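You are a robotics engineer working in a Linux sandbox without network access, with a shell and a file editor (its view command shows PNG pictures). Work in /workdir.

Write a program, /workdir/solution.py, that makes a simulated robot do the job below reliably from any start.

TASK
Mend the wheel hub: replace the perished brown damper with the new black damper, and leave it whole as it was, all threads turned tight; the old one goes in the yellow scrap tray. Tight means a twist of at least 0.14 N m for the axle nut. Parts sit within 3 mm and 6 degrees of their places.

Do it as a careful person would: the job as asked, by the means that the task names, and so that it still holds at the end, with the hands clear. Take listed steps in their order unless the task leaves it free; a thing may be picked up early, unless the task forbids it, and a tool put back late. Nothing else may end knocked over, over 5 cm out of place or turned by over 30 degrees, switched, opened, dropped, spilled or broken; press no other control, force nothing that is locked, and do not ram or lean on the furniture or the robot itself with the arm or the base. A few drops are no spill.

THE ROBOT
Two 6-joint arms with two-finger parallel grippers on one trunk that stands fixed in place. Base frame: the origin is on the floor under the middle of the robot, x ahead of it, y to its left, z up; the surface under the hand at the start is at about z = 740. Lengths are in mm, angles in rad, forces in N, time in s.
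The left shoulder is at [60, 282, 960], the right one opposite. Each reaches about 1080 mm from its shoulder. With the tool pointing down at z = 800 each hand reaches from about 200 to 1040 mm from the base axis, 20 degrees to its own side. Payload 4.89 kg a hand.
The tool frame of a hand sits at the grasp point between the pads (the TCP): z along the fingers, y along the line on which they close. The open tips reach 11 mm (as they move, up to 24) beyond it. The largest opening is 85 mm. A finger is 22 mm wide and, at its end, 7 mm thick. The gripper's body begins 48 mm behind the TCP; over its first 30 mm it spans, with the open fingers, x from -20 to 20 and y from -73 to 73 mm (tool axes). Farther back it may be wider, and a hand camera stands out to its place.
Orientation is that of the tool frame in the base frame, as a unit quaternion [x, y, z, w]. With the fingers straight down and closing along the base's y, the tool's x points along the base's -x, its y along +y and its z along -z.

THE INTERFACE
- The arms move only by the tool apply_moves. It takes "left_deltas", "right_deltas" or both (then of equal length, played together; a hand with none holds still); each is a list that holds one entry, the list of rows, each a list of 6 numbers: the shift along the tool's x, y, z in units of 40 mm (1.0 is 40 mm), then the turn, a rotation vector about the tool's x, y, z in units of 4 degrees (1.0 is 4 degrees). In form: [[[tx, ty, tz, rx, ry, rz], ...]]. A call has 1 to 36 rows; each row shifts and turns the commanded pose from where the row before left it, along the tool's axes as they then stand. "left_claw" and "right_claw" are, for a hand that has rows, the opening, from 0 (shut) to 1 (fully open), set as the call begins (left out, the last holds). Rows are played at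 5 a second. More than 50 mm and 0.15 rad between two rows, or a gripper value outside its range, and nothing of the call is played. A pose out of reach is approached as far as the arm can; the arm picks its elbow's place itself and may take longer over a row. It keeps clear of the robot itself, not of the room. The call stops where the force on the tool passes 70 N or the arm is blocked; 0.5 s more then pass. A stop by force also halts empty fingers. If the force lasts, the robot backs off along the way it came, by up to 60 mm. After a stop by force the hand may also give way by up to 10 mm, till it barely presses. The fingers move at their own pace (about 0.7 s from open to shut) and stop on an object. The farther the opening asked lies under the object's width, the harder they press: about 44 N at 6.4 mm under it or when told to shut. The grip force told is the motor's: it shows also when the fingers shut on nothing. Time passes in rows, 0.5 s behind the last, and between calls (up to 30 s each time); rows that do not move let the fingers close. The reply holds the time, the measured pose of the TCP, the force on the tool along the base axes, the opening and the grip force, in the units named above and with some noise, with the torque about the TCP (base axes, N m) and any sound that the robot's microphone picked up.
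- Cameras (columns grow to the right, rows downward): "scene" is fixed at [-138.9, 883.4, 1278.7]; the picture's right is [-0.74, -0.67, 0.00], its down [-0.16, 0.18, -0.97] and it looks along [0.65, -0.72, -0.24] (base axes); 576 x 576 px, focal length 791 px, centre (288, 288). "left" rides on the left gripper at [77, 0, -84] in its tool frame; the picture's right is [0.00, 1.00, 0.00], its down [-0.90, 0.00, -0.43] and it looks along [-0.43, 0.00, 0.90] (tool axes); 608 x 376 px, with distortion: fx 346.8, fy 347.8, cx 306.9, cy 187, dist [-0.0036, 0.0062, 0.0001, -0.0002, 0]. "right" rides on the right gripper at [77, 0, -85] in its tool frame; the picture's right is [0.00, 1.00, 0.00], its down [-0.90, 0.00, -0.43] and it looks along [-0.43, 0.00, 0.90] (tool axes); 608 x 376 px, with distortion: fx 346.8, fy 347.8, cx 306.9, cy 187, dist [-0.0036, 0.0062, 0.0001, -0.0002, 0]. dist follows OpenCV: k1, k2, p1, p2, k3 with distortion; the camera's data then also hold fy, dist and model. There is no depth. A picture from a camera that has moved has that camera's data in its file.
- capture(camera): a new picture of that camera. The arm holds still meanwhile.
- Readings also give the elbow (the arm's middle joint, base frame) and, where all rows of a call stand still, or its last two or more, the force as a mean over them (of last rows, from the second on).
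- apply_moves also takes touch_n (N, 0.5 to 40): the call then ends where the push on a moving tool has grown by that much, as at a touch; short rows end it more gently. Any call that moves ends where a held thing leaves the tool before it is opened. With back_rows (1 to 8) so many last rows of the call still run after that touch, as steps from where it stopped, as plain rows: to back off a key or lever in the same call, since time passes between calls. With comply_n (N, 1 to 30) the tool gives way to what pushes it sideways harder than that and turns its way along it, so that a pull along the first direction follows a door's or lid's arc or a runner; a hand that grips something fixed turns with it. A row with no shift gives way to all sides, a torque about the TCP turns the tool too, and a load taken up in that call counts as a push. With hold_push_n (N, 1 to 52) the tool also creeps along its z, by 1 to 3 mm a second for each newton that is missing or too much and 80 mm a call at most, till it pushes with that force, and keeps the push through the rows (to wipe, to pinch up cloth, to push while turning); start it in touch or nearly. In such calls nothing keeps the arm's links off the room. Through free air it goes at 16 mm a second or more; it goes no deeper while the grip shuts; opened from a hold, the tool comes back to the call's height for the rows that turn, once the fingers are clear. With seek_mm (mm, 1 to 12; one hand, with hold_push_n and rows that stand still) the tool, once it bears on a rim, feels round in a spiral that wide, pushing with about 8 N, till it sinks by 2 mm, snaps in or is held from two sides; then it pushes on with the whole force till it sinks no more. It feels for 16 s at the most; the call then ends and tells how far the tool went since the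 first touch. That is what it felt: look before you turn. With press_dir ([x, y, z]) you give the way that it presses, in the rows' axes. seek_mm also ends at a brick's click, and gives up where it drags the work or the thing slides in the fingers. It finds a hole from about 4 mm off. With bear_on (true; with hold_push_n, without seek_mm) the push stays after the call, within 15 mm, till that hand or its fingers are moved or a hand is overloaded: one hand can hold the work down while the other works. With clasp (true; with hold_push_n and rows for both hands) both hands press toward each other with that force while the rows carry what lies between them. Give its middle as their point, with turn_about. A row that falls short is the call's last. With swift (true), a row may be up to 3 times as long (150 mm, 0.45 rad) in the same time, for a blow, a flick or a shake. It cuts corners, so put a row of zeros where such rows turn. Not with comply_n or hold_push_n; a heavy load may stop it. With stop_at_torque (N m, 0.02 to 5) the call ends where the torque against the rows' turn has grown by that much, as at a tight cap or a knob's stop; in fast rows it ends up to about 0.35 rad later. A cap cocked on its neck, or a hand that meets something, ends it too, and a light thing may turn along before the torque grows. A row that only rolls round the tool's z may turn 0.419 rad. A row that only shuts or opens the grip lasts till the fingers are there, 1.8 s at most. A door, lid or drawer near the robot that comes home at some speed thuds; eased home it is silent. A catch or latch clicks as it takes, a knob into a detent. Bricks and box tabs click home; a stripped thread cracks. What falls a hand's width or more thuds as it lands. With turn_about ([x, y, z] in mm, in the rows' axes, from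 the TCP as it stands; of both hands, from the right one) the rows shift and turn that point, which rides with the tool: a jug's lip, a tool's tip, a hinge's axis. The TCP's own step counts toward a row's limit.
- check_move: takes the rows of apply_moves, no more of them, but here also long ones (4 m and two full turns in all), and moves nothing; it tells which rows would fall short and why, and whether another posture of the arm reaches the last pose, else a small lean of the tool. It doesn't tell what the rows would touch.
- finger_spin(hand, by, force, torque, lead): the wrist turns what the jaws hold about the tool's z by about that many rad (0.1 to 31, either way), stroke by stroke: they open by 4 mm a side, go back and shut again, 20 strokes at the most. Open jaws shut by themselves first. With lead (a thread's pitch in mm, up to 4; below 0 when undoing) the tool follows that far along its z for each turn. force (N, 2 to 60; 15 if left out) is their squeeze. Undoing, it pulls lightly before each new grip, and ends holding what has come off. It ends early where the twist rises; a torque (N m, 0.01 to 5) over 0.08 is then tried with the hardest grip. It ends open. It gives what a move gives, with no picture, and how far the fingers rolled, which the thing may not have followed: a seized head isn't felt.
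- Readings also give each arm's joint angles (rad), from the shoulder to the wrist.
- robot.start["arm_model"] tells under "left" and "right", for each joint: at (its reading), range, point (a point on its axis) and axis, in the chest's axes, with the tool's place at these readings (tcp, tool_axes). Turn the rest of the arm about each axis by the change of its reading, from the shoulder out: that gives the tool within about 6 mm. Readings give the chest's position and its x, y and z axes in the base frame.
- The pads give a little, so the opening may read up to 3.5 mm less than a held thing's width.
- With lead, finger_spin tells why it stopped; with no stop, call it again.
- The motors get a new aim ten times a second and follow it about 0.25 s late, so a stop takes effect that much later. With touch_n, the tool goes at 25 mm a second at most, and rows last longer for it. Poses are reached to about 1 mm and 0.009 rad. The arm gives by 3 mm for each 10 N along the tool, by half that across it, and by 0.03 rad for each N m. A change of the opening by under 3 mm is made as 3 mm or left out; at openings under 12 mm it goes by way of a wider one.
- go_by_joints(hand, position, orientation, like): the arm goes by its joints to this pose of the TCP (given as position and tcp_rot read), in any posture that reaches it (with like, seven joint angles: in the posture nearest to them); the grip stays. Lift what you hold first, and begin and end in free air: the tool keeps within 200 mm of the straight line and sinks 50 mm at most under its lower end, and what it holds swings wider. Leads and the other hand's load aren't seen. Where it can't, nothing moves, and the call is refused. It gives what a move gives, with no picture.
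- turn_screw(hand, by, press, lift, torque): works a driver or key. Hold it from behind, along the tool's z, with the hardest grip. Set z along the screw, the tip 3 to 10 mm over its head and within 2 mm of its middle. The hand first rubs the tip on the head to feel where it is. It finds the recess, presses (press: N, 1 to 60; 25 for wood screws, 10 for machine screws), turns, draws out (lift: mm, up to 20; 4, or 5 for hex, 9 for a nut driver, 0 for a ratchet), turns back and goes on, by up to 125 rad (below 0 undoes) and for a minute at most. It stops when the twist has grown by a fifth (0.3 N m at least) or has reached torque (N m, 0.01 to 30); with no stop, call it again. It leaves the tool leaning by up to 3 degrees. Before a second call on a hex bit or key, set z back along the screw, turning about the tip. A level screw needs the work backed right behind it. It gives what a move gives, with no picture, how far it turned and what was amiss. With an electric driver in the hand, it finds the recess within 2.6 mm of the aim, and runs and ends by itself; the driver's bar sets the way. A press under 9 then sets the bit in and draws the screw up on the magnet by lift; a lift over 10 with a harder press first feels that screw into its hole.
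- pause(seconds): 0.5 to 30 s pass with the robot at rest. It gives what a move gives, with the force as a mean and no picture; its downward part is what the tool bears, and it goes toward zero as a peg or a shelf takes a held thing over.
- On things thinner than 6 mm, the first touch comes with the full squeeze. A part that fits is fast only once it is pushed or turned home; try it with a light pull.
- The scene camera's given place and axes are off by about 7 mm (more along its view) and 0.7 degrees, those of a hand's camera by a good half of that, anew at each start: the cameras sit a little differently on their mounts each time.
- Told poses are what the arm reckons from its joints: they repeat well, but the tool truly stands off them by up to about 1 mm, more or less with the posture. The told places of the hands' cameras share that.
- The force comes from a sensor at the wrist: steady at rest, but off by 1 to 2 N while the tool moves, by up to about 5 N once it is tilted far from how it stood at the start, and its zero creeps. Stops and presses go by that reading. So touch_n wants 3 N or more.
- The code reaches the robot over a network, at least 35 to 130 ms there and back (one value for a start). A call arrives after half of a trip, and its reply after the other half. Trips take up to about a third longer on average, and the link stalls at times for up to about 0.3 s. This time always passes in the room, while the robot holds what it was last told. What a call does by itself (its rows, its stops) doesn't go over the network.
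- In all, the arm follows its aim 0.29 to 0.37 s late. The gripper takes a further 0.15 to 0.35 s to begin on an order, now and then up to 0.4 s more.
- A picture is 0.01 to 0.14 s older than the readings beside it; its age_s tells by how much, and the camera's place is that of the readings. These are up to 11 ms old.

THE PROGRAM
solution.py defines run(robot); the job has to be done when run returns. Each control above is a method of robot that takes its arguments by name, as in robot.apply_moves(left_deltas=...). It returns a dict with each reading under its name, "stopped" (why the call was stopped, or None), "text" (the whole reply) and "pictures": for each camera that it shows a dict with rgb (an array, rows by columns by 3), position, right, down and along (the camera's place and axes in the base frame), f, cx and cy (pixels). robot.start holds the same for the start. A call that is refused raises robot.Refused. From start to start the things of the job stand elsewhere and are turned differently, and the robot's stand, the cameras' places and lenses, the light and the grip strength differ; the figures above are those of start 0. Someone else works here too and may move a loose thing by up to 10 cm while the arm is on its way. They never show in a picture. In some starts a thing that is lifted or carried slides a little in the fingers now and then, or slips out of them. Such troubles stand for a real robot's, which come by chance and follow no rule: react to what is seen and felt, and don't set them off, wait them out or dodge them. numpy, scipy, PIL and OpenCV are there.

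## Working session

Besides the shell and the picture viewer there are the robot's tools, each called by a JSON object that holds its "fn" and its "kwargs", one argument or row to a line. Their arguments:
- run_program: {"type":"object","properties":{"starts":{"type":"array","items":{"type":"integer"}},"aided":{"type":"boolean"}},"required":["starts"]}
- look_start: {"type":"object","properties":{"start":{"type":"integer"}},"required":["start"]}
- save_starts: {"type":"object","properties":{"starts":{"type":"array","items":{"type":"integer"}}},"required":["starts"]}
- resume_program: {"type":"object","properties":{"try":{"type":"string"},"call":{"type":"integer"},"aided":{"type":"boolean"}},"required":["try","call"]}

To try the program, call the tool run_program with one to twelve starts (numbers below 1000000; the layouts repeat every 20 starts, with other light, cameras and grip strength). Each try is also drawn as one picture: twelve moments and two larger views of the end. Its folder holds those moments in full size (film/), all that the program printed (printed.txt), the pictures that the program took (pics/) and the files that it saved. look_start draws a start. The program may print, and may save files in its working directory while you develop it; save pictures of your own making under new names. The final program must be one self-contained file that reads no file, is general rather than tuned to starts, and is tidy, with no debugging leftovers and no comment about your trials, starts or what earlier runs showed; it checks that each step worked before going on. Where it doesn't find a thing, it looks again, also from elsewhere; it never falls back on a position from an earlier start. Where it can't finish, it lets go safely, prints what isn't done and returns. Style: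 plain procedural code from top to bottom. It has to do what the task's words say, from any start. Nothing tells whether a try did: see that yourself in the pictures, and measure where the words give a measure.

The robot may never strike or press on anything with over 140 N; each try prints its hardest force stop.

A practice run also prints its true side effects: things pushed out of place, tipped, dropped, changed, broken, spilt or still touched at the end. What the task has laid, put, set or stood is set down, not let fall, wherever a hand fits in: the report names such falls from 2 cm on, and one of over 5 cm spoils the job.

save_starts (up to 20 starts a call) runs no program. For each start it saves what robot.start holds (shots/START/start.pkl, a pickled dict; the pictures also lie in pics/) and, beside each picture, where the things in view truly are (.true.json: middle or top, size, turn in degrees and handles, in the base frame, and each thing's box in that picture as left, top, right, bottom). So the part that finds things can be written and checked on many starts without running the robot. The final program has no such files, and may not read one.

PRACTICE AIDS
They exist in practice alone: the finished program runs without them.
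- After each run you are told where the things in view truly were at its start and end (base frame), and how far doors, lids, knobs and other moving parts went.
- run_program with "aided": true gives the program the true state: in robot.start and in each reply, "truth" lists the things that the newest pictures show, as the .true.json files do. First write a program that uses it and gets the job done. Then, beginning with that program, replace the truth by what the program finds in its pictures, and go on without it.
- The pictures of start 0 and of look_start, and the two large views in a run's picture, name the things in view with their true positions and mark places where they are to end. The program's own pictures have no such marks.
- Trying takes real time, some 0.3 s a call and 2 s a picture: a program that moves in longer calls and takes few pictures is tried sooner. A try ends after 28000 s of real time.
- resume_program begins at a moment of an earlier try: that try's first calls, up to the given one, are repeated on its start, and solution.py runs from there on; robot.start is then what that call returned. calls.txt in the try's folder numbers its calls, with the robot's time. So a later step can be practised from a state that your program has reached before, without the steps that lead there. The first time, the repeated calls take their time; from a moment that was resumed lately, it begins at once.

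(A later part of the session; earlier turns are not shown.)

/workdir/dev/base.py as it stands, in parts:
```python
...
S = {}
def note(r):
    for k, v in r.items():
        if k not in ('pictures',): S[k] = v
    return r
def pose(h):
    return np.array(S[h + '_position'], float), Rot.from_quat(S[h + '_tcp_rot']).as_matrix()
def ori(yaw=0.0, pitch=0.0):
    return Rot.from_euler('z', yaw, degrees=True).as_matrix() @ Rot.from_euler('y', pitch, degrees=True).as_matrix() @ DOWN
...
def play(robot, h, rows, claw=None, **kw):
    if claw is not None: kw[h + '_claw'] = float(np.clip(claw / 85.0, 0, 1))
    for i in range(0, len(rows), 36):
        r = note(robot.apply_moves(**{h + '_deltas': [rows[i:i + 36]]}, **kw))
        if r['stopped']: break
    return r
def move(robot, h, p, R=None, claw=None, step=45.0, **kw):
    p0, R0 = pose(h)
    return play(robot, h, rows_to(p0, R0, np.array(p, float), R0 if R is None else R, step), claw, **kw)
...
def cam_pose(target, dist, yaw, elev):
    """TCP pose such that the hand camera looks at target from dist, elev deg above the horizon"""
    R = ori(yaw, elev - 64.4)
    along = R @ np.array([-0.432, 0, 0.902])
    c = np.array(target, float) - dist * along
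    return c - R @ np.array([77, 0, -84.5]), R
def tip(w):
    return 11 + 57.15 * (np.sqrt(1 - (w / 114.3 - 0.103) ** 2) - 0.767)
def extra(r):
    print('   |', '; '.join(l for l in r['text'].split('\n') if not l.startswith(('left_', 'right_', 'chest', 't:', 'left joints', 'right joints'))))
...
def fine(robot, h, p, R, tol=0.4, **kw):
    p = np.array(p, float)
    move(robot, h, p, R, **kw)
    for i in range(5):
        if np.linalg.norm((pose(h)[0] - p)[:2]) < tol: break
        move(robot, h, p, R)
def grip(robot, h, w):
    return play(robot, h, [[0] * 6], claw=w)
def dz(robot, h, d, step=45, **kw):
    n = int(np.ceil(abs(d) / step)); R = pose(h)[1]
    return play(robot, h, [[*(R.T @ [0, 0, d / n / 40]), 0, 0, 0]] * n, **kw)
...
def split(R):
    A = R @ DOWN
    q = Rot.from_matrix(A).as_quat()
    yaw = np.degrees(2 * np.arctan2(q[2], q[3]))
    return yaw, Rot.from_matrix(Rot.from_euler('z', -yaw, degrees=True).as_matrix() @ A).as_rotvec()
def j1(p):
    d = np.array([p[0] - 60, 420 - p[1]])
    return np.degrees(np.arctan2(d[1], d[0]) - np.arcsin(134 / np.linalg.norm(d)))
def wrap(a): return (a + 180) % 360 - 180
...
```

View /tmp/m.png

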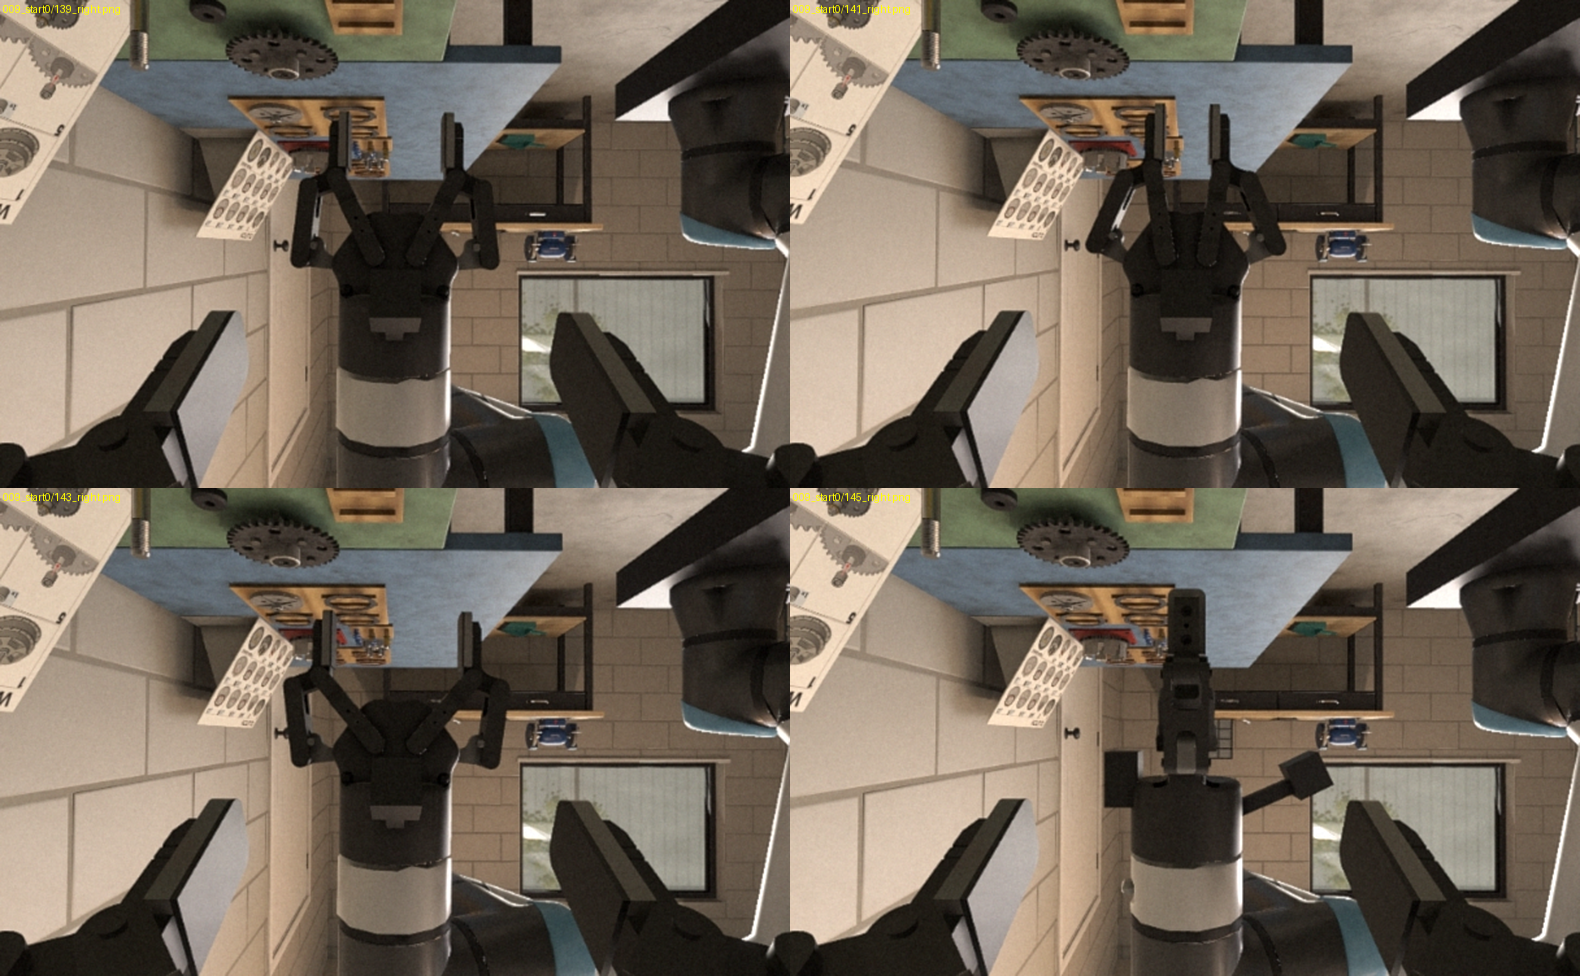

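```bash
cd /workdir
cat > dev/aided.py <<'EOF'
LOG=[]
FULL={'nut':'axle nut','washer':'thick washer','spacer':'axle spacer','cover':'dust cover','carrier':'sprocket carrier','old':'perished brown damper','new':'black damper','tray':'yellow scrap tray'}
PARTS = {'nut': (19, 894.7, (-45, 165)), 'washer': (30, 891, (20, 165)), 'spacer': (22, 873, (-45, 225)), 'cover': (42, 861, (25, 228)), 'carrier': (42, 811, (-10, 320))}
LIFT = {'nut': 1.2, 'washer': 0.3, 'spacer': 2, 'cover': 1.5, 'carrier': 34, 'old':17.5, 'new':17.5}
h='left'
def T(name):
    L=[t for t in S['truth'] if t['name']==FULL[name]]
    return L[0] if L else None
def cap(robot,tag):
    note(robot.capture(camera=h))
    LOG.append(dict(tag=tag,p=pose(h)[0],R=pose(h)[1],w=S['left_gripper_width'],truth=S['truth'],t=S['t']))
    pickle.dump(LOG,open('log.pkl','wb'))
def rep(tag,name):
    p,R=pose(h); t=T(name)
    s='%s %s t%.0f p%s F%s w%.1f g%.0f'%(name,tag,S['t'],p.round(1),S['left_wrist_force'],S['left_gripper_width'],S['left_finger_force'])
    if t: s+=' | T%s y%.0f tilt%.0f inhand%s dyaw%.0f'%(t['centre'],t['yaw'],t['tilt'],(R.T@(t['centre']-p)).round(0),wrap(t['yaw']-split(R)[0]))
    print(s,(S['stopped'] or '').split(':')[-1][:30])
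def held(): return S['left_finger_force']>8 and S['left_gripper_width']>5
def up(robot,z=960):
    p,R=pose(h)
    if p[2]<z-3: move(robot,h,[p[0],p[1],z],R)
def lean(xy,yaw):
    d=np.array(xy)-[60,420]; r=np.linalg.norm(d)
    a=np.arcsin(np.clip((r-890)/242,0,0.6))
    return Rot.from_rotvec(a*np.array([d[1],-d[0],0])/r).as_matrix()@ori(yaw)
def roll(robot,deg,per=22,**kw):
    n=int(np.ceil(abs(deg)/per))
    return play(robot,h,[[0,0,0,0,0,-deg/n/4]]*n,**kw)
def target(name):
    t=T(name)
    if t is None: return None
    xy=np.array(t['centre'][:2]); z=t['foot_top_z'][0]
    if t['tilt']>10 and t['tilt']<170: raise RuntimeError(name+' tipped')
    if name in('old','new'):
        a=np.radians(t['yaw']); xy=xy+8*np.array([np.cos(a),np.sin(a)]); yaw=t['yaw']-180; w=50
        if abs(wrap(yaw+j1(xy)))>160: yaw+=180
    else:
        w=PARTS[name][0]; yaw={'nut':(t['yaw']+90+30)%60-30,'carrier':(t['yaw']+45)%90-45}.get(name,0)
    return np.array([*xy,z+LIFT[name]+tip(w)+0.3]),yaw,w
def pick(robot,name):
    for i in range(6):
        g=target(name)
        if g is None:
            up(robot,1050); cap(robot,'search '+name); continue
        p,yaw,w=g
        if np.linalg.norm(pose(h)[0][:2]-p[:2])>20:
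            up(robot); move(robot,h,[*p[:2],960],ori(yaw),claw=w+12); cap(robot,'high '+name); rep('high',name)
            if target(name) is None or np.linalg.norm(target(name)[0]-p)>3: continue
        if p[2]<880: move(robot,h,p+[0,0,70],ori(yaw),claw=w+12); cap(robot,'look '+name); rep('look',name)
        if target(name) is None or np.linalg.norm(target(name)[0]-p)>3: continue
        move(robot,h,p,ori(yaw),claw=w+12,step=20); cap(robot,'at '+name); rep('at',name)
        if target(name) is None or np.linalg.norm(target(name)[0]-p)>3: continue
        grip(robot,h,0); rep('grip',name)
        if held(): return
        grip(robot,h,w+12)
    raise RuntimeError('no pick '+name)
def lost(robot,name,w):
    if held(): return False
    rep('LOST',name); cap(robot,'lost '+name); grip(robot,h,w+12); up(robot,1000); cap(robot,'lost '+name); rep('LOST',name)
    return True
def carry(robot,name,w,xy,z,R,hang):
    up(robot,922+hang); rep('lifted',name)
    if lost(robot,name,w): return False
    move(robot,h,[*xy,922+hang],R); rep('across',name)
    if lost(robot,name,w): return False
    move(robot,h,[*xy,z+hang],R); cap(robot,'held '+name); rep('over',name)
    return not lost(robot,name,w)
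def run(robot):
    note(robot.start)
    hub=np.array(T('nut')['centre'][:2]); R=ori(0)
    p0,R0=pose('right'); n=int(np.ceil(np.linalg.norm(p0-[430,-520,1180])/45))
    play(robot,'right',[[*(R0.T@([430,-520,1180]-p0)/n/40),0,0,0]]*n)
    move(robot,h,[620,130,1230],ori(0,20)); cap(robot,'survey')
    for yaw,el,d,z in ((0,88,260,820),(85,64.4,250,820),(-85,64.4,250,820)):
        p,Rc=cam_pose([*hub,z],d,yaw,el); move(robot,h,p,Rc); cap(robot,'cal')
    move(robot,h,[*hub,950],R); cap(robot,'cal')
    move(robot,h,[*hub,920.5],R,claw=30,step=10)
    grip(robot,h,0); rep('grip','nut')
    for i in range(3):
        roll(robot,3,1); print('undo',S['left_moment'])
    roll(robot,111); z=920.9
    for i in range(10):
        grip(robot,h,30)
        y0=60*np.ceil((-163-j1(hub))/60); span=300 if y0+300+j1(hub)<166 else 240
        roll(robot,y0-(wrap(split(pose(h)[1])[0]+j1(hub))-j1(hub)))
        move(robot,h,[*hub,z+0.5],ori(y0),claw=10); grip(robot,h,10)
        roll(robot,span); z+=1.25*span/360; rep('stroke','nut')
        if z>927:
            r=dz(robot,h,5,2.5,touch_n=6); rep('pull','nut')
            if not r['stopped'] and S['left_wrist_force'][2]>-3: break
    for name,(w,z,spot) in PARTS.items():
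        for k in range(4):
            if not held(): pick(robot,name)
            hang=LIFT[name]+tip(w)+0.3
            if carry(robot,name,w,hub+spot,750,R,hang): break
        dz(robot,h,-16,2,touch_n=9 if name=='carrier' else 4); grip(robot,h,w+12); rep('parked',name)
        dz(robot,h,70); cap(robot,'parked '+name)
    up(robot); move(robot,h,*cam_pose([*hub,820],230,0,88),claw=85); cap(robot,'open')
    old=T('old'); print('OLD',old)
    for k in range(4):
        pick(robot,'old'); hang=LIFT['old']+tip(50)+0.3
        if T('tray') is None: up(robot,1000); move(robot,h,[hub[0]-50,hub[1]-200,1000],R); cap(robot,'tray')
        t=T('tray'); yaw=(t['yaw']+90+90)%180-90
        if carry(robot,'old',50,t['centre'][:2],790,lean(t['centre'][:2],yaw),hang): break
    rep('over','tray'); t=T('tray'); yaw=(t['yaw']+90+90)%180-90
    move(robot,h,[*t['centre'][:2],790+hang],lean(t['centre'][:2],yaw))
    dz(robot,h,-55,4,touch_n=4); grip(robot,h,62); rep('binned','old'); dz(robot,h,100); cap(robot,'binned')
    for k in range(4):
        pick(robot,'new')
        a=np.radians(old['yaw']); yaw=split(pose(h)[1])[0]+old['yaw']-T('new')['yaw']
        if carry(robot,'new',50,hub+46*np.array([np.cos(a),np.sin(a)]),835,ori(yaw),hang): break
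    t=T('new'); p=pose(h)[0]
    fine(robot,h,[*(p[:2]+old['centre'][:2]-t['centre'][:2]),p[2]-8],ori(yaw+wrap(old['yaw']-t['yaw']))); rep('aim','new')
    dz(robot,h,-30,2,touch_n=8); rep('touch','new'); cap(robot,'touch new')
    if T('new')['centre'][2]>818:
        r=play(robot,h,[[0]*6]*3,hold_push_n=12,seek_mm=4); rep('seek','new'); extra(r)
    grip(robot,h,62); rep('open','new'); up(robot); move(robot,h,*cam_pose([*hub,820],230,0,88),claw=85); cap(robot,'open')
    for name in list(PARTS)[::-1]:
        w,z,spot=PARTS[name]; hang=LIFT[name]+tip(w)+0.3
        for k in range(4):
            pick(robot,name)
            if carry(robot,name,w,hub,918,R,hang): break
        t=T(name); p=pose(h)[0]; e=p[:2]-t['centre'][:2]
        fine(robot,h,[*(hub+e*(np.linalg.norm(e)>1.2)),p[2]-2],R,tol=0.6)
        dz(robot,h,z-916-5,4,touch_n=10); rep('touch',name); cap(robot,'touch '+name)
        if T(name)['foot_top_z'][0]>max(z+3,904*(name=='nut')):
            r=play(robot,h,[[0]*6]*3,hold_push_n=12,seek_mm=4); rep('seek',name); extra(r)
        if name!='nut':
            grip(robot,h,w+12); up(robot,950); cap(robot,'fitted '+name); rep('fitted',name)
    y0=60*np.floor((163-j1(hub))/60); span=300 if y0-300+j1(hub)>-166 else 240
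    play(robot,h,[[0,0,0,0,0,-y0/15/4]]*15 if y0<=120 else [[0,0,0,0,0,-y0/24/4]]*24,hold_push_n=4)
    play(robot,h,[[0,0,0,0,0,2]]*30,hold_push_n=4); rep('started','nut'); done=240
    while done+span<5.4*360:
        grip(robot,h,30)
        roll(robot,y0-(wrap(split(pose(h)[1])[0]+j1(hub))-j1(hub)))
        move(robot,h,[*hub,928-1.25*done/360],ori(y0),claw=10); grip(robot,h,10)
        roll(robot,-span); done+=span; rep('stroke','nut'); print(S['left_moment'])
    grip(robot,h,30); move(robot,h,[*hub,928.2-1.25*done/360],R)
    r=note(robot.finger_spin(hand=h,by=12,force=30,lead=1.25,torque=0.22)); rep('spin','nut'); extra(r)
    yaw=(T('nut')['yaw']+90+30)%60-30
    move(robot,h,[*hub,920.7],ori(yaw)); grip(robot,h,0); print(S['left_moment'])
    for i in range(8):
        roll(robot,-1); rep('twist','nut'); print(S['left_moment'])
        if abs(S['left_moment'][2])>0.25: break
    grip(robot,h,32); up(robot,950); cap(robot,'fitted nut'); up(robot,1050)
EOF
cat dev/base.py dev/aided.py > solution.py
```

```text
(no output)
```

{"fn": "run_program", "kwargs": {
  "starts": [1,2,3,9,13,14],
  "aided": true
}}

```text
start 1: the program ran to its end; ended at 518 s after 323 calls; force stops 0; side effects: none; picture: runs/010_start1/film.png
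truly, at the start (base frame, mm): black damper middle [309.0, 96.0, 753.0], turned 145.0 degrees; sprocket carrier middle [487.0, 205.0, 836.0], turned -90.0 degrees; dust cover middle [487.0, 205.0, 867.0], turned -90.0 degrees; axle spacer middle [487.0, 205.0, 882.0], turned -90.0 degrees; thick washer middle [487.0, 205.0, 893.0], turned -90.0 degrees; axle nut middle [487.0, 205.0, 900.0], turned -90.0 degrees; hub scrap top [515.0, 25.0, 744.0], turned -176.0 degrees; yellow scrap tray middle [515.0, 25.0, 757.0], turned -176.0 degrees; ribbed board middle [347.0, 405.0, 748.0], turned -90.0 degrees; leaflet middle [722.0, 276.0, 873.0], turned -89.0 degrees
truly, at the end (base frame, mm): sprocket carrier middle [487.0, 205.0, 836.0], turned -90.0 degrees; dust cover middle [486.0, 205.0, 867.0], turned -90.0 degrees; axle spacer middle [487.0, 205.0, 882.0], turned -86.0 degrees; thick washer middle [488.0, 205.0, 893.0], turned -132.0 degrees; axle nut middle [487.0, 205.0, 900.0], turned -109.0 degrees; perished brown damper middle [515.0, 17.0, 757.0], turned 94.0 degrees; hub scrap top [515.0, 24.0, 744.0], turned -176.0 degrees; leaflet middle [722.0, 276.0, 873.0], turned -89.0 degrees; yellow scrap tray middle [515.0, 24.0, 757.0], turned -176.0 degrees; ribbed board middle [347.0, 405.0, 748.0], turned -90.0 degrees; green roller middle [437.0, -370.0, 758.0], turned -90.0 degrees
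 1. -0. 21.] dyaw-90 
nut across t377 p[487.4 204.8 946.1] F[-0.4, -0.6, -0.4] w18.7 g23 | T[487.0, 205.0, 925.0] y-90 tilt0 inhand[ 0.  0. 21.] dyaw-90 
nut over t378 p[487.9 205.1 944.4] F[-0.2, -0.6, 0.1] w18.7 g23 | T[487.0, 205.0, 923.0] y-90 tilt0 inhand[ 1. -0. 21.] dyaw-90 
nut touch t385 p[487.7 205.1 928.5] F[0.2, -0.5, 0.9] w18.7 g23 | T[487.0, 205.0, 907.0] y-90 tilt0 inhand[ 1.  0. 22.] dyaw-90  the force on the tool changed
nut started t396 p[487.5 205.7 924.5] F[0.4, 4.0, 3.3] w19.0 g23 | T[487.0, 205.0, 906.0] y30 tilt0 inhand[-1. -0. 19.] dyaw150 
nut stroke t408 p[487.1 205.  924.6] F[-0.5, -1.1, -9.6] w18.7 g18 | T[487.0, 205.0, 905.0] y150 tilt0 inhand[-0. -0. 20.] dyaw-90 
[0.05, -0.09, 0.02]
nut stroke t420 p[487.1 205.1 926.4] F[2.8, -3.6, 0.4] w18.7 g18 | T[487.0, 205.0, 905.0] y-90 tilt0 inhand[-0. -0. 21.] dyaw30 
[0.06, 0.0, 0.02]
nut stroke t430 p[486.8 205.1 925.7] F[-0.4, -0.1, 0.4] w18.7 g18 | T[487.0, 205.0, 904.0] y30 tilt0 inhand[ 0.  0. 22.] dyaw150 
[0.04, -0.04, 0.03]
nut stroke t440 p[487.1 205.1 924.7] F[0.1, -0.3, 0.6] w18.7 g18 | T[487.0, 205.0, 903.0] y150 tilt0 inhand[-0. -0. 22.] dyaw-90 
[0.03, -0.01, 0.02]
nut stroke t452 p[486.8 205.1 922.6] F[0.7, -0.3, -2.2] w18.7 g18 | T[487.0, 205.0, 902.0] y-90 tilt0 inhand[ 0.  0. 21.] dyaw30 
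[0.03, 0.01, -0.03]
nut stroke t462 p[487.  205.1 922.2] F[0.3, -0.2, 0.0] w18.7 g18 | T[487.0, 205.0, 901.0] y30 tilt0 inhand[-0. -0. 21.] dyaw150 
[0.07, -0.04, 0.02]
nut stroke t474 p[487.2 205.2 921.6] F[0.1, -0.9, -2.5] w18.7 g18 | T[487.0, 205.0, 900.0] y150 tilt0 inhand[-0. -0. 22.] dyaw-90 
[0.09, -0.06, -0.03]
nut spin t507 p[487.1 205.  920.4] F[0.4, 0.1, 0.3] w29.6 g0 | T[487.0, 205.0, 900.0] y-107 tilt0 inhand[ 0. -0. 20.] dyaw-92 the twist at the wrist rose to
   | fingers rolled: 4.049; strokes: 4; stopped: the twist at the wrist rose to the torque asked for
[-0.02, 0.04, 0.05]
nut twist t510 p[487.2 205.1 920.4] F[-0.1, -0.7, 0.3] w19.0 g23 | T[487.0, 205.0, 900.0] y-107 tilt0 inhand[ 0. -0. 20.] dyaw-90 
[0.04, -0.03, 0.24]
nut twist t512 p[487.2 205.1 920.4] F[0.3, -0.4, 0.2] w19.0 g23 | T[487.0, 205.0, 900.0] y-107 tilt0 inhand[ 0. -0. 20.] dyaw-89 
[0.11, 0.03, 0.23]
nut twist t512 p[487.2 205.1 920.4] F[-0.3, -0.6, 0.4] w19.0 g23 | T[487.0, 205.0, 900.0] y-108 tilt0 inhand[ 0. -0. 20.] dyaw-89 
[0.14, -0.1, 0.23]
nut twist t514 p[487.2 205.1 920.4] F[-0.4, -0.7, 0.5] w19.0 g23 | T[487.0, 205.0, 900.0] y-109 tilt0 inhand[ 0. -0. 20.] dyaw-89 
[0.03, -0.08, 0.33]

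start 2: the program ran to its end; ended at 476 s after 322 calls; force stops 0; side effects: none; picture: runs/010_start2/film.png
truly, at the start (base frame, mm): black damper middle [287.0, 210.0, 753.0], turned 114.0 degrees; sprocket carrier middle [437.0, 305.0, 836.0], turned -90.0 degrees; dust cover middle [437.0, 305.0, 867.0], turned -90.0 degrees; axle spacer middle [437.0, 305.0, 882.0], turned -90.0 degrees; thick washer middle [437.0, 305.0, 893.0], turned -90.0 degrees; axle nut middle [437.0, 305.0, 900.0], turned -90.0 degrees; hub scrap top [459.0, 136.0, 744.0], turned -92.0 degrees; yellow scrap tray middle [459.0, 136.0, 757.0], turned -92.0 degrees; ribbed board middle [297.0, 505.0, 748.0], turned -90.0 degrees; leaflet middle [671.0, 336.0, 873.0], turned -90.0 degrees
truly, at the end (base frame, mm): sprocket carrier middle [437.0, 305.0, 836.0], turned -89.0 degrees; dust cover middle [437.0, 305.0, 867.0], turned -91.0 degrees; axle spacer middle [437.0, 305.0, 882.0], turned -97.0 degrees; thick washer middle [437.0, 305.0, 893.0], turned -91.0 degrees; axle nut middle [437.0, 305.0, 900.0], turned -62.0 degrees; perished brown damper middle [466.0, 135.0, 757.0], turned 176.0 degrees; hub scrap top [459.0, 136.0, 744.0], turned -91.0 degrees; leaflet middle [671.0, 336.0, 873.0], turned -90.0 degrees; yellow scrap tray middle [459.0, 136.0, 757.0], turned -91.0 degrees; ribbed board middle [297.0, 505.0, 748.0], turned -90.0 degrees; ramp plate middle [449.0, -635.0, 764.0], turned -65.0 degrees; leaflet middle [686.0, -435.0, 873.0], turned -90.0 degrees
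nd[-1. -0. 21.] dyaw-90 
nut across t350 p[437.6 304.5 946.8] F[-0.1, 0.1, 0.5] w18.8 g41 | T[439.0, 305.0, 926.0] y-90 tilt0 inhand[-1.  0. 21.] dyaw-90 
nut over t351 p[437.  305.8 943.4] F[-0.7, -0.3, 0.9] w18.8 g41 | T[438.0, 305.0, 923.0] y-89 tilt0 inhand[-1. -1. 20.] dyaw-89 
nut touch t354 p[436.  305.3 927.7] F[-0.5, -0.5, 2.1] w18.8 g41 | T[437.0, 305.0, 907.0] y-90 tilt0 inhand[-1. -0. 21.] dyaw-90  the force on the tool changed
nut started t364 p[437.1 305.5 926.3] F[4.3, -1.1, 2.1] w18.8 g41 | T[437.0, 305.0, 906.0] y90 tilt0 inhand[-1.  0. 20.] dyaw-150 
nut stroke t374 p[437.2 305.7 926.9] F[0.2, 4.4, 0.7] w18.8 g34 | T[437.0, 305.0, 905.0] y-150 tilt0 inhand[-1.  0. 22.] dyaw-30 
[-0.04, -0.11, 0.02]
nut stroke t384 p[437.1 305.8 926.3] F[2.2, 2.5, 0.6] w18.8 g33 | T[437.0, 305.0, 905.0] y-30 tilt0 inhand[-1.  0. 21.] dyaw90 
[-0.06, -0.14, -0.01]
nut stroke t394 p[437.4 305.9 925. ] F[-0.6, 3.9, 0.6] w18.8 g33 | T[437.0, 305.0, 904.0] y90 tilt0 inhand[-1.  0. 21.] dyaw-149 
[0.21, -0.11, -0.01]
nut stroke t404 p[437.3 306.  923.6] F[-0.1, 4.4, 0.0] w18.8 g33 | T[437.0, 305.0, 903.0] y-151 tilt0 inhand[-1.  0. 21.] dyaw-30 
[0.17, 0.1, 0.02]
nut stroke t415 p[437.1 305.6 923.2] F[0.0, 0.1, -1.8] w18.8 g32 | T[437.0, 305.0, 902.0] y-30 tilt0 inhand[-1.  0. 21.] dyaw90 
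[-0.07, -0.1, -0.04]
nut stroke t425 p[437.6 306.  922.7] F[2.6, 6.5, 0.2] w18.8 g33 | T[437.0, 305.0, 901.0] y90 tilt0 inhand[-1. -0. 22.] dyaw-150 
[0.14, -0.02, -0.01]
nut stroke t435 p[437.1 305.7 921.8] F[3.1, 2.2, 0.0] w18.8 g33 | T[437.0, 305.0, 900.0] y-150 tilt0 inhand[-1.  0. 22.] dyaw-30 
[-0.02, -0.07, 0.01]
nut spin t466 p[437.3 305.3 919.9] F[-0.4, 0.7, 0.5] w29.3 g0 | T[437.0, 305.0, 900.0] y-59 tilt0 inhand[ 0. -0. 20.] dyaw-30 the twist at the wrist rose to
   | fingers rolled: 4.381; strokes: 4; stopped: the twist at the wrist rose to the torque asked for
[0.05, -0.07, -0.1]
nut twist t469 p[437.1 305.3 921.1] F[-0.5, 0.2, 0.5] w18.8 g41 | T[437.0, 305.0, 900.0] y-60 tilt0 inhand[ 0. -0. 21.] dyaw-30 
[0.0, -0.09, 0.12]
nut twist t470 p[437.1 305.3 921.1] F[-1.2, -0.1, 1.2] w19.2 g41 | T[437.0, 305.0, 900.0] y-60 tilt0 inhand[ 0. -0. 21.] dyaw-30 
[0.0, -0.15, 0.15]
nut twist t471 p[437.1 305.3 921.1] F[-1.2, 0.0, 0.9] w19.2 g41 | T[437.0, 305.0, 900.0] y-61 tilt0 inhand[ 0. -0. 21.] dyaw-29 
[0.03, -0.16, 0.15]
nut twist t472 p[437.2 305.2 921.1] F[0.6, -0.2, 0.5] w19.2 g41 | T[437.0, 305.0, 900.0] y-62 tilt0 inhand[ 0. -0. 21.] dyaw-29 
[-0.11, 0.08, 0.29]

start 3: the program ran to its end; ended at 472 s after 308 calls; force stops 0; side effects: none; picture: runs/010_start3/film.png
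truly, at the start (base frame, mm): black damper middle [373.0, 115.0, 753.0], turned 30.0 degrees; sprocket carrier middle [537.0, 255.0, 836.0], turned -90.0 degrees; dust cover middle [537.0, 255.0, 867.0], turned -90.0 degrees; axle spacer middle [537.0, 255.0, 882.0], turned -90.0 degrees; thick washer middle [537.0, 255.0, 893.0], turned -90.0 degrees; axle nut middle [537.0, 255.0, 900.0], turned -90.0 degrees; hub scrap top [577.0, 5.0, 744.0], turned -90.0 degrees; leaflet middle [757.0, 370.0, 873.0], turned -91.0 degrees; ribbed board middle [397.0, 455.0, 748.0], turned -90.0 degrees; yellow scrap tray middle [577.0, 5.0, 757.0], turned -90.0 degrees
truly, at the end (base frame, mm): sprocket carrier middle [538.0, 255.0, 836.0], turned -90.0 degrees; dust cover middle [537.0, 255.0, 867.0], turned -91.0 degrees; axle spacer middle [537.0, 255.0, 882.0], turned -86.0 degrees; thick washer middle [536.0, 255.0, 893.0], turned -91.0 degrees; axle nut middle [537.0, 255.0, 900.0], turned -109.0 degrees; perished brown damper middle [584.0, 6.0, 757.0], turned -180.0 degrees; hub scrap top [577.0, 5.0, 744.0], turned -90.0 degrees; leaflet middle [757.0, 370.0, 873.0], turned -91.0 degrees; ribbed board middle [397.0, 455.0, 748.0], turned -90.0 degrees; yellow scrap tray middle [577.0, 5.0, 757.0], turned -90.0 degrees; white slide middle [402.0, -635.0, 757.0], turned 0.0 degrees
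nhand[-1. -0. 21.] dyaw-90 
nut across t348 p[536.8 254.9 947. ] F[0.6, 0.7, -0.2] w18.7 g27 | T[537.0, 255.0, 926.0] y-90 tilt0 inhand[-0. -0. 21.] dyaw-90 
nut over t349 p[537.8 255.4 943.3] F[0.1, 0.9, 0.7] w18.7 g27 | T[538.0, 256.0, 922.0] y-90 tilt0 inhand[-0.  1. 21.] dyaw-90 
nut touch t352 p[536.9 254.5 928.4] F[0.4, 1.5, 0.2] w18.7 g27 | T[537.0, 255.0, 907.0] y-90 tilt0 inhand[-0.  0. 21.] dyaw-90  the force on the tool changed
nut started t362 p[537.1 254.3 924.4] F[2.4, -1.4, 3.4] w18.7 g26 | T[537.0, 255.0, 906.0] y30 tilt0 inhand[ 1. -0. 18.] dyaw150 
nut stroke t372 p[536.9 253.9 925. ] F[0.7, -2.8, -0.3] w18.7 g21 | T[537.0, 255.0, 905.0] y150 tilt0 inhand[ 1. -0. 20.] dyaw-90 
[-0.05, 0.05, 0.02]
nut stroke t382 p[537.2 254.2 926.1] F[0.9, -1.5, -0.6] w18.7 g22 | T[537.0, 255.0, 905.0] y-90 tilt0 inhand[ 1. -1. 21.] dyaw30 
[-0.35, -0.01, 0.0]
nut stroke t392 p[537.  253.9 925.5] F[0.6, -1.8, 0.2] w18.7 g22 | T[537.0, 255.0, 904.0] y30 tilt0 inhand[ 1. -1. 21.] dyaw150 
[-0.15, 0.0, 0.0]
nut stroke t401 p[537.1 254.1 924.9] F[1.2, -1.5, 0.1] w18.7 g22 | T[537.0, 255.0, 903.0] y150 tilt0 inhand[ 1. -1. 22.] dyaw-90 
[-0.13, 0.08, -0.01]
nut stroke t411 p[537.  253.9 923.7] F[1.0, -1.8, 0.2] w19.1 g21 | T[537.0, 255.0, 902.0] y-90 tilt0 inhand[ 1. -1. 22.] dyaw30 
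[-0.1, 0.09, -0.01]
nut stroke t421 p[537.3 254.1 922.8] F[1.3, -2.1, -0.3] w18.7 g21 | T[537.0, 255.0, 901.0] y30 tilt0 inhand[ 1. -1. 22.] dyaw150 
[-0.16, 0.12, -0.01]
nut stroke t430 p[537.1 254.3 922.1] F[1.2, -2.5, 0.2] w18.7 g21 | T[537.0, 255.0, 900.0] y150 tilt0 inhand[ 1. -1. 22.] dyaw-89 
[-0.12, 0.15, 0.0]
nut spin t462 p[537.4 254.6 921.7] F[0.6, 0.6, -0.2] w29.2 g0 | T[537.0, 255.0, 900.0] y-107 tilt0 inhand[ 1.  0. 22.] dyaw-91 the twist at the wrist rose to
   | fingers rolled: 4.346; strokes: 4; stopped: the twist at the wrist rose to the torque asked for
[-0.1, -0.02, -0.01]
nut twist t466 p[537.2 254.7 920.8] F[0.3, 0.5, 0.0] w19.1 g26 | T[537.0, 255.0, 900.0] y-107 tilt0 inhand[ 0.  0. 21.] dyaw-90 
[-0.1, 0.01, 0.11]
nut twist t467 p[537.2 254.7 920.8] F[-1.1, 0.5, 0.4] w19.1 g27 | T[537.0, 255.0, 900.0] y-107 tilt0 inhand[ 0.  0. 21.] dyaw-89 
[-0.16, -0.06, 0.14]
nut twist t468 p[537.3 254.8 920.8] F[-1.1, 1.1, 1.2] w19.1 g26 | T[537.0, 255.0, 900.0] y-108 tilt0 inhand[ 0.  0. 21.] dyaw-89 
[-0.07, -0.08, 0.21]
nut twist t468 p[537.2 254.8 920.8] F[0.0, 1.2, 0.1] w19.1 g27 | T[537.0, 255.0, 900.0] y-109 tilt0 inhand[ 0.  0. 21.] dyaw-89 
[-0.21, 0.02, 0.29]

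start 9: the program ran to its end; ended at 435 s after 290 calls; force stops 0; side effects: none; picture: runs/010_start9/film.png
truly, at the start (base frame, mm): black damper middle [591.0, -185.0, 753.0], turned 173.0 degrees; sprocket carrier middle [787.0, 5.0, 836.0], turned -90.0 degrees; dust cover middle [787.0, 5.0, 867.0], turned -90.0 degrees; axle spacer middle [787.0, 5.0, 882.0], turned -90.0 degrees; thick washer middle [787.0, 5.0, 893.0], turned -90.0 degrees; axle nut middle [787.0, 5.0, 900.0], turned -90.0 degrees; hub scrap top [795.0, -181.0, 744.0], turned 44.0 degrees; green roller middle [672.0, -500.0, 758.0], turned -90.0 degrees; green roller middle [737.0, -500.0, 758.0], turned -90.0 degrees; ribbed board middle [647.0, 205.0, 748.0], turned -90.0 degrees; yellow scrap tray middle [795.0, -181.0, 757.0], turned 44.0 degrees; green roller middle [802.0, -500.0, 758.0], turned -90.0 degrees; green roller middle [672.0, -570.0, 758.0], turned -90.0 degrees
truly, at the end (base frame, mm): black damper middle [787.0, -33.0, 815.0], turned -90.0 degrees; sprocket carrier middle [788.0, 6.0, 836.0], turned -90.0 degrees; dust cover middle [788.0, 5.0, 867.0], turned -90.0 degrees; axle spacer middle [787.0, 5.0, 882.0], turned -91.0 degrees; thick washer middle [788.0, 5.0, 893.0], turned -91.0 degrees; axle nut middle [787.0, 5.0, 900.0], turned -124.0 degrees; perished brown damper middle [808.0, -191.0, 757.0], turned 136.0 degrees; hub scrap top [795.0, -181.0, 744.0], turned 44.0 degrees; leaflet middle [1005.0, 93.0, 873.0], turned -87.0 degrees; yellow scrap tray middle [795.0, -181.0, 757.0], turned 44.0 degrees; ribbed board middle [647.0, 205.0, 748.0], turned -90.0 degrees
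0, 171.0, 745.0] y-149 tilt0 inhand[-0.  1. 20.] dyaw-149 
nut lifted t310 p[741.6 170.6 947.7] F[-0.3, 0.7, -1.6] w19.2 g32 | T[742.0, 171.0, 928.0] y-149 tilt0 inhand[-0.  0. 20.] dyaw-149 
nut across t312 p[787.1   4.9 948.3] F[-0.3, 0.1, -0.8] w19.2 g32 | T[788.0, 6.0, 928.0] y-150 tilt0 inhand[-1.  1. 20.] dyaw-150 
nut over t313 p[787.2   5.1 943.2] F[0.5, 0.1, -0.7] w19.2 g32 | T[788.0, 6.0, 923.0] y-149 tilt0 inhand[-1.  1. 20.] dyaw-149 
nut touch t316 p[786.3   4.5 927.4] F[0.1, -0.3, 0.2] w19.2 g32 | T[787.0, 5.0, 907.0] y-150 tilt0 inhand[-1.  1. 20.] dyaw-150  the force on the tool changed
nut started t326 p[786.9   5.1 924.3] F[2.4, 3.6, 3.5] w18.9 g32 | T[787.0, 5.0, 906.0] y30 tilt0 inhand[-0.  0. 18.] dyaw150 
nut stroke t336 p[786.    4.6 925.4] F[-1.4, -3.8, -0.8] w18.9 g26 | T[787.0, 5.0, 905.0] y90 tilt0 inhand[ 1. -1. 20.] dyaw-90 
[0.02, 0.08, 0.01]
nut stroke t347 p[787.1   4.6 924.4] F[0.2, 0.3, -2.4] w18.9 g26 | T[787.0, 5.0, 904.0] y150 tilt0 inhand[-0. -0. 20.] dyaw-30 
[-0.08, 0.06, -0.01]
nut stroke t358 p[786.3   4.7 924.4] F[-3.3, 0.2, -0.6] w18.9 g25 | T[787.0, 5.0, 903.0] y-150 tilt0 inhand[ 1. -0. 21.] dyaw30 
[-0.05, 0.01, 0.02]
nut stroke t369 p[787.1   4.4 923.2] F[-2.0, -3.4, -0.4] w18.9 g25 | T[787.0, 5.0, 902.0] y-90 tilt0 inhand[-0. -1. 21.] dyaw90 
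[0.07, 0.07, 0.0]
nut stroke t379 p[786.4   4.6 922.5] F[-3.2, 0.0, -0.6] w18.9 g26 | T[787.0, 5.0, 901.0] y-30 tilt0 inhand[ 1. -0. 21.] dyaw150 
[-0.09, 0.13, 0.02]
nut spin t424 p[786.3   4.4 920. ] F[0.9, 0.4, -0.5] w29.1 g0 | T[787.0, 5.0, 900.0] y-121 tilt0 inhand[-0.  1. 20.] dyaw-91 the twist at the wrist rose to
   | fingers rolled: 7.435; strokes: 5; stopped: the twist at the wrist rose to the torque asked for
[-0.17, 0.11, 0.01]
nut twist t428 p[787.1   5.1 920.6] F[1.2, 0.7, -0.1] w19.2 g32 | T[787.0, 5.0, 900.0] y-121 tilt0 inhand[ 0.  0. 21.] dyaw-149 
[-0.07, 0.1, 0.18]
nut twist t429 p[787.1   5.  920.6] F[0.6, 0.2, -0.5] w19.2 g32 | T[787.0, 5.0, 900.0] y-122 tilt0 inhand[ 0.  0. 21.] dyaw-149 
[-0.09, 0.02, 0.24]
nut twist t429 p[787.1   5.  920.6] F[0.7, 0.2, -0.6] w19.2 g32 | T[787.0, 5.0, 900.0] y-122 tilt0 inhand[ 0.  0. 21.] dyaw-149 
[-0.02, 0.17, 0.25]
nut twist t430 p[787.1   5.  920.6] F[1.1, -0.1, -0.4] w19.2 g32 | T[787.0, 5.0, 900.0] y-123 tilt0 inhand[ 0.  0. 21.] dyaw-148 
[0.03, 0.15, 0.24]
nut twist t431 p[787.1   5.  920.6] F[0.4, -0.6, -0.7] w19.2 g32 | T[787.0, 5.0, 900.0] y-124 tilt0 inhand[ 0.  0. 21.] dyaw-149 
[0.01, 0.11, 0.29]

start 13: the program ran to its end; ended at 474 s after 315 calls; force stops 0; side effects: none; picture: runs/010_start13/film.png
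truly, at the start (base frame, mm): black damper middle [280.0, 213.0, 753.0], turned -27.0 degrees; sprocket carrier middle [437.0, 255.0, 836.0], turned -90.0 degrees; dust cover middle [437.0, 255.0, 867.0], turned -90.0 degrees; axle spacer middle [437.0, 255.0, 882.0], turned -90.0 degrees; thick washer middle [437.0, 255.0, 893.0], turned -90.0 degrees; axle nut middle [437.0, 255.0, 900.0], turned -90.0 degrees; hub scrap top [305.0, -16.0, 744.0], turned 63.0 degrees; ribbed board middle [297.0, 455.0, 748.0], turned -90.0 degrees; yellow scrap tray middle [305.0, -16.0, 757.0], turned 63.0 degrees
truly, at the end (base frame, mm): sprocket carrier middle [437.0, 255.0, 836.0], turned -90.0 degrees; dust cover middle [437.0, 256.0, 867.0], turned -90.0 degrees; axle spacer middle [437.0, 256.0, 882.0], turned -92.0 degrees; thick washer middle [437.0, 254.0, 893.0], turned -91.0 degrees; axle nut middle [437.0, 255.0, 900.0], turned -64.0 degrees; perished brown damper middle [313.0, -19.0, 757.0], turned 153.0 degrees; hub scrap top [305.0, -16.0, 744.0], turned 63.0 degrees; leaflet middle [681.0, 398.0, 873.0], turned -89.0 degrees; ribbed board middle [297.0, 455.0, 748.0], turned -90.0 degrees; yellow scrap tray middle [305.0, -16.0, 757.0], turned 63.0 degrees; leaflet middle [686.0, -485.0, 873.0], turned -90.0 degrees
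 tilt0 inhand[ 0.  0. 21.] dyaw-90 
nut lifted t345 p[393.3 420.5 947.3] F[0.1, 0.0, -0.6] w18.8 g26 | T[393.0, 422.0, 926.0] y-90 tilt0 inhand[ 0.  1. 21.] dyaw-90 
nut across t347 p[437.9 255.2 947.9] F[0.1, -0.6, -0.1] w18.8 g26 | T[437.0, 256.0, 926.0] y-90 tilt1 inhand[ 1.  1. 22.] dyaw-90 
nut over t348 p[437.8 255.3 943.7] F[0.5, -0.2, -0.1] w18.8 g26 | T[437.0, 256.0, 922.0] y-90 tilt1 inhand[ 1.  1. 22.] dyaw-90 
nut touch t350 p[437.2 254.2 928.5] F[1.6, -3.9, -0.1] w18.8 g26 | T[437.0, 255.0, 907.0] y-90 tilt0 inhand[ 0.  1. 21.] dyaw-90  the force on the tool changed
nut started t361 p[436.7 253.8 926.2] F[0.8, -4.0, 2.5] w18.8 g26 | T[437.0, 255.0, 906.0] y89 tilt0 inhand[ 1. -0. 20.] dyaw-151 
nut stroke t371 p[436.3 253.2 925.4] F[1.7, -7.6, 0.0] w18.8 g21 | T[437.0, 255.0, 905.0] y-150 tilt0 inhand[ 2. -0. 20.] dyaw-30 
[-0.04, 0.13, 0.02]
nut stroke t381 p[436.2 253.3 925.4] F[-0.5, -4.6, 0.4] w18.8 g20 | T[437.0, 255.0, 905.0] y-31 tilt0 inhand[ 2. -0. 20.] dyaw89 
[-0.16, 0.07, 0.03]
nut stroke t391 p[436.9 253.7 924.8] F[-1.4, -4.8, -0.5] w18.8 g20 | T[437.0, 255.0, 904.0] y90 tilt0 inhand[ 1. -1. 21.] dyaw-150 
[-0.06, -0.02, 0.03]
nut stroke t401 p[436.5 253.7 923.8] F[-0.2, -5.4, -0.2] w18.8 g21 | T[437.0, 255.0, 903.0] y-150 tilt0 inhand[ 2. -0. 21.] dyaw-30 
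[0.12, -0.04, 0.03]
nut stroke t411 p[436.7 253.7 923.1] F[0.2, -4.4, 0.5] w18.8 g21 | T[437.0, 255.0, 902.0] y-31 tilt0 inhand[ 1. -0. 21.] dyaw90 
[0.02, 0.08, 0.03]
nut stroke t421 p[436.7 253.5 922. ] F[-0.1, -4.5, -0.1] w18.8 g20 | T[437.0, 255.0, 901.0] y89 tilt0 inhand[ 2. -1. 21.] dyaw-150 
[-0.04, 0.01, 0.03]
nut stroke t431 p[436.4 253.2 921.5] F[-2.6, -6.8, 0.3] w18.8 g20 | T[437.0, 255.0, 900.0] y-151 tilt0 inhand[ 2. -0. 21.] dyaw-30 
[0.01, 0.03, 0.02]
nut spin t465 p[437.  254.  921.8] F[0.5, -1.1, 0.6] w29.6 g0 | T[437.0, 255.0, 900.0] y-63 tilt0 inhand[ 0.  1. 22.] dyaw-32 the twist at the wrist rose to
   | fingers rolled: 4.503; strokes: 4; stopped: the twist at the wrist rose to the torque asked for
[0.08, 0.02, 0.01]
nut twist t469 p[437.6 254.3 920.8] F[2.0, -3.5, 0.8] w19.2 g26 | T[437.0, 255.0, 900.0] y-63 tilt0 inhand[ 0.  1. 21.] dyaw-90 
[0.12, -0.08, 0.19]
nut twist t470 p[437.8 254.3 920.8] F[1.9, -3.5, -0.3] w19.2 g26 | T[437.0, 255.0, 900.0] y-63 tilt0 inhand[ 0.  1. 21.] dyaw-89 
[-0.05, -0.05, 0.24]
nut twist t471 p[437.7 254.3 920.8] F[2.3, -3.7, -0.4] w19.2 g26 | T[437.0, 255.0, 900.0] y-64 tilt0 inhand[ 0.  1. 21.] dyaw-89 
[0.04, 0.0, 0.32]

start 14: the program ran to its end; ended at 482 s after 298 calls; force stops 0; side effects: none; picture: runs/010_start14/film.png
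truly, at the start (base frame, mm): black damper middle [596.0, -85.0, 753.0], turned -164.0 degrees; black damper middle [737.0, 93.0, 815.0], turned 90.0 degrees; black damper middle [699.0, 55.0, 815.0], turned -180.0 degrees; sprocket carrier middle [737.0, 55.0, 836.0], turned -90.0 degrees; dust cover middle [737.0, 55.0, 867.0], turned -90.0 degrees; axle spacer middle [737.0, 55.0, 882.0], turned -90.0 degrees; thick washer middle [737.0, 55.0, 893.0], turned -90.0 degrees; axle nut middle [737.0, 55.0, 900.0], turned -90.0 degrees; hub scrap top [777.0, -195.0, 744.0], turned -90.0 degrees; ribbed board middle [597.0, 255.0, 748.0], turned -90.0 degrees; yellow scrap tray middle [777.0, -195.0, 757.0], turned -90.0 degrees
truly, at the end (base frame, mm): black damper middle [737.0, 93.0, 815.0], turned 90.0 degrees; black damper middle [699.0, 55.0, 815.0], turned 180.0 degrees; sprocket carrier middle [737.0, 54.0, 836.0], turned -90.0 degrees; dust cover middle [737.0, 54.0, 867.0], turned -90.0 degrees; axle spacer middle [737.0, 55.0, 882.0], turned -90.0 degrees; thick washer middle [737.0, 55.0, 893.0], turned -91.0 degrees; axle nut middle [737.0, 55.0, 900.0], turned -121.0 degrees; perished brown damper middle [790.0, -201.0, 757.0], turned 173.0 degrees; hub scrap top [777.0, -195.0, 744.0], turned -90.0 degrees; leaflet middle [939.0, 216.0, 873.0], turned -90.0 degrees; ribbed board middle [597.0, 255.0, 748.0], turned -90.0 degrees; yellow scrap tray middle [777.0, -195.0, 757.0], turned -90.0 degrees
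F[0.1, -0.3, -0.1] w30.8 g0 | T[691.0, 219.0, 745.0] y-150 tilt0 inhand[ 0.  0. 91.] dyaw-150 
nut at t350 p[691.4 218.9 765.8] F[0.4, -0.4, 0.4] w30.8 g0 | T[691.0, 219.0, 745.0] y-150 tilt0 inhand[ 0.  0. 21.] dyaw-150 
nut grip t352 p[691.5 218.9 765.8] F[0.3, -0.2, 0.0] w19.1 g25 | T[691.0, 219.0, 745.0] y-150 tilt0 inhand[ 0.  0. 21.] dyaw-150 
nut lifted t354 p[690.8 218.9 947.8] F[0.6, -0.5, -0.8] w19.1 g25 | T[691.0, 219.0, 927.0] y-150 tilt0 inhand[-0. -0. 21.] dyaw-150 
nut across t355 p[736.9  54.1 948. ] F[1.0, 0.5, 0.2] w19.1 g24 | T[737.0, 54.0, 927.0] y-151 tilt0 inhand[-0. -0. 21.] dyaw-151 
nut over t356 p[737.3  55.4 944.2] F[0.0, 0.3, 0.4] w19.1 g24 | T[737.0, 55.0, 923.0] y-151 tilt0 inhand[ 0. -0. 21.] dyaw-151 
nut touch t359 p[737.   55.1 928. ] F[0.6, 0.1, -0.3] w18.7 g25 | T[737.0, 55.0, 907.0] y-150 tilt0 inhand[ 0. -0. 21.] dyaw-150  the force on the tool changed
nut started t370 p[737.1  55.4 925. ] F[1.9, 2.2, 2.7] w19.1 g25 | T[737.0, 55.0, 906.0] y31 tilt0 inhand[-0.  0. 19.] dyaw150 
nut stroke t381 p[737.   55.1 925.6] F[-0.5, -0.3, -5.1] w19.1 g20 | T[737.0, 55.0, 905.0] y90 tilt0 inhand[ 0.  0. 21.] dyaw-90 
[-0.01, 0.02, -0.01]
nut stroke t393 p[737.1  55.  925.7] F[1.1, 0.1, -0.2] w18.7 g20 | T[737.0, 55.0, 904.0] y150 tilt0 inhand[-0.  0. 22.] dyaw-30 
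[-0.03, 0.11, 0.01]
nut stroke t404 p[737.2  55.1 925. ] F[0.8, -0.4, -1.1] w19.1 g20 | T[737.0, 55.0, 903.0] y-150 tilt0 inhand[-0.  0. 22.] dyaw30 
[0.01, -0.01, 0.02]
nut stroke t416 p[737.1  55.1 923.6] F[0.3, -0.1, -0.2] w18.7 g20 | T[737.0, 55.0, 902.0] y-90 tilt0 inhand[ 0.  0. 22.] dyaw90 
[0.02, -0.04, -0.02]
nut stroke t428 p[737.   55.  922.4] F[0.1, 0.6, 0.1] w18.7 g20 | T[737.0, 55.0, 901.0] y-30 tilt0 inhand[-0. -0. 21.] dyaw150 
[-0.05, 0.01, 0.0]
nut spin t473 p[737.5  54.6 921.1] F[0.3, 0.3, 1.0] w29.2 g0 | T[737.0, 55.0, 900.0] y-120 tilt0 inhand[ 1.  0. 21.] dyaw-91 the twist at the wrist rose to
   | fingers rolled: 7.4; strokes: 5; stopped: the twist at the wrist rose to the torque asked for
[-0.17, 0.08, -0.01]
nut twist t476 p[736.8  55.2 921.2] F[0.8, -0.2, 0.2] w19.1 g25 | T[737.0, 55.0, 900.0] y-120 tilt0 inhand[-0. -0. 21.] dyaw-90 
[-0.08, 0.06, 0.13]
nut twist t477 p[736.8  55.2 921.2] F[0.4, 0.3, 0.4] w19.1 g24 | T[737.0, 55.0, 900.0] y-120 tilt0 inhand[-0. -0. 21.] dyaw-89 
[-0.1, -0.04, 0.19]
nut twist t478 p[736.8  55.2 921.2] F[0.1, 0.4, 0.5] w19.1 g25 | T[737.0, 55.0, 900.0] y-121 tilt0 inhand[-0. -0. 21.] dyaw-89 
[-0.07, -0.01, 0.27]
```

```bash
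cd /workdir; ls runs; grep -h -E "LOST|OLD|Error|seek" runs/01*/printed.txt | cut -c1-200
```

```text
002_start0
003_start0
004_start0
005_start0
006_start0
007_start0
008_start0
009_start0
010_start1
010_start13
010_start14
010_start2
010_start3
010_start9
OLD {'name': 'perished brown damper', 'centre': [487.0, 167.0, 815.0], 'size': [24.0, 52.0, 26.0], 'yaw': -90.0, 'tilt': 0, 'foot_top_z': [802.0, 828.0]}
washer LOST t346 p[508.8 370.2 881.8] F[0.0, -0.6, 0.4] w0.0 g19 | T[507.0, 368.0, 742.0] y-131 tilt0 inhand[  3.  -2. 140.] dyaw-131  the held thing left the tool;
washer LOST t350 p[508.7 370.3 999.9] F[-0.2, -0.9, 0.4] w42.2 g0 | T[507.0, 368.0, 742.0] y-131 tilt0 inhand[  3.  -2. 258.] dyaw-131 
OLD {'name': 'perished brown damper', 'centre': [437.0, 217.0, 815.0], 'size': [24.0, 52.0, 26.0], 'yaw': -90.0, 'tilt': 0, 'foot_top_z': [802.0, 828.0]}
OLD {'name': 'perished brown damper', 'centre': [737.0, 17.0, 815.0], 'size': [24.0, 52.0, 26.0], 'yaw': -90.0, 'tilt': 0, 'foot_top_z': [802.0, 828.0]}
OLD {'name': 'perished brown damper', 'centre': [437.0, 267.0, 815.0], 'size': [24.0, 52.0, 26.0], 'yaw': -90.0, 'tilt': 0, 'foot_top_z': [802.0, 828.0]}
washer seek t338 p[435.5 304.5 914.8] F[0.8, 0.0, 1.8] w30.0 g41 | T[437.0, 305.0, 893.0] y-90 tilt0 inhand[-1.  0. 22.] dyaw-90  it sank and bears again, or i
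OLD {'name': 'perished brown damper', 'centre': [537.0, 217.0, 815.0], 'size': [24.0, 52.0, 26.0], 'yaw': -90.0, 'tilt': 0, 'foot_top_z': [802.0, 828.0]}
OLD {'name': 'perished brown damper', 'centre': [787.0, -33.0, 815.0], 'size': [24.0, 52.0, 26.0], 'yaw': -90.0, 'tilt': 0, 'foot_top_z': [802.0, 828.0]}
```

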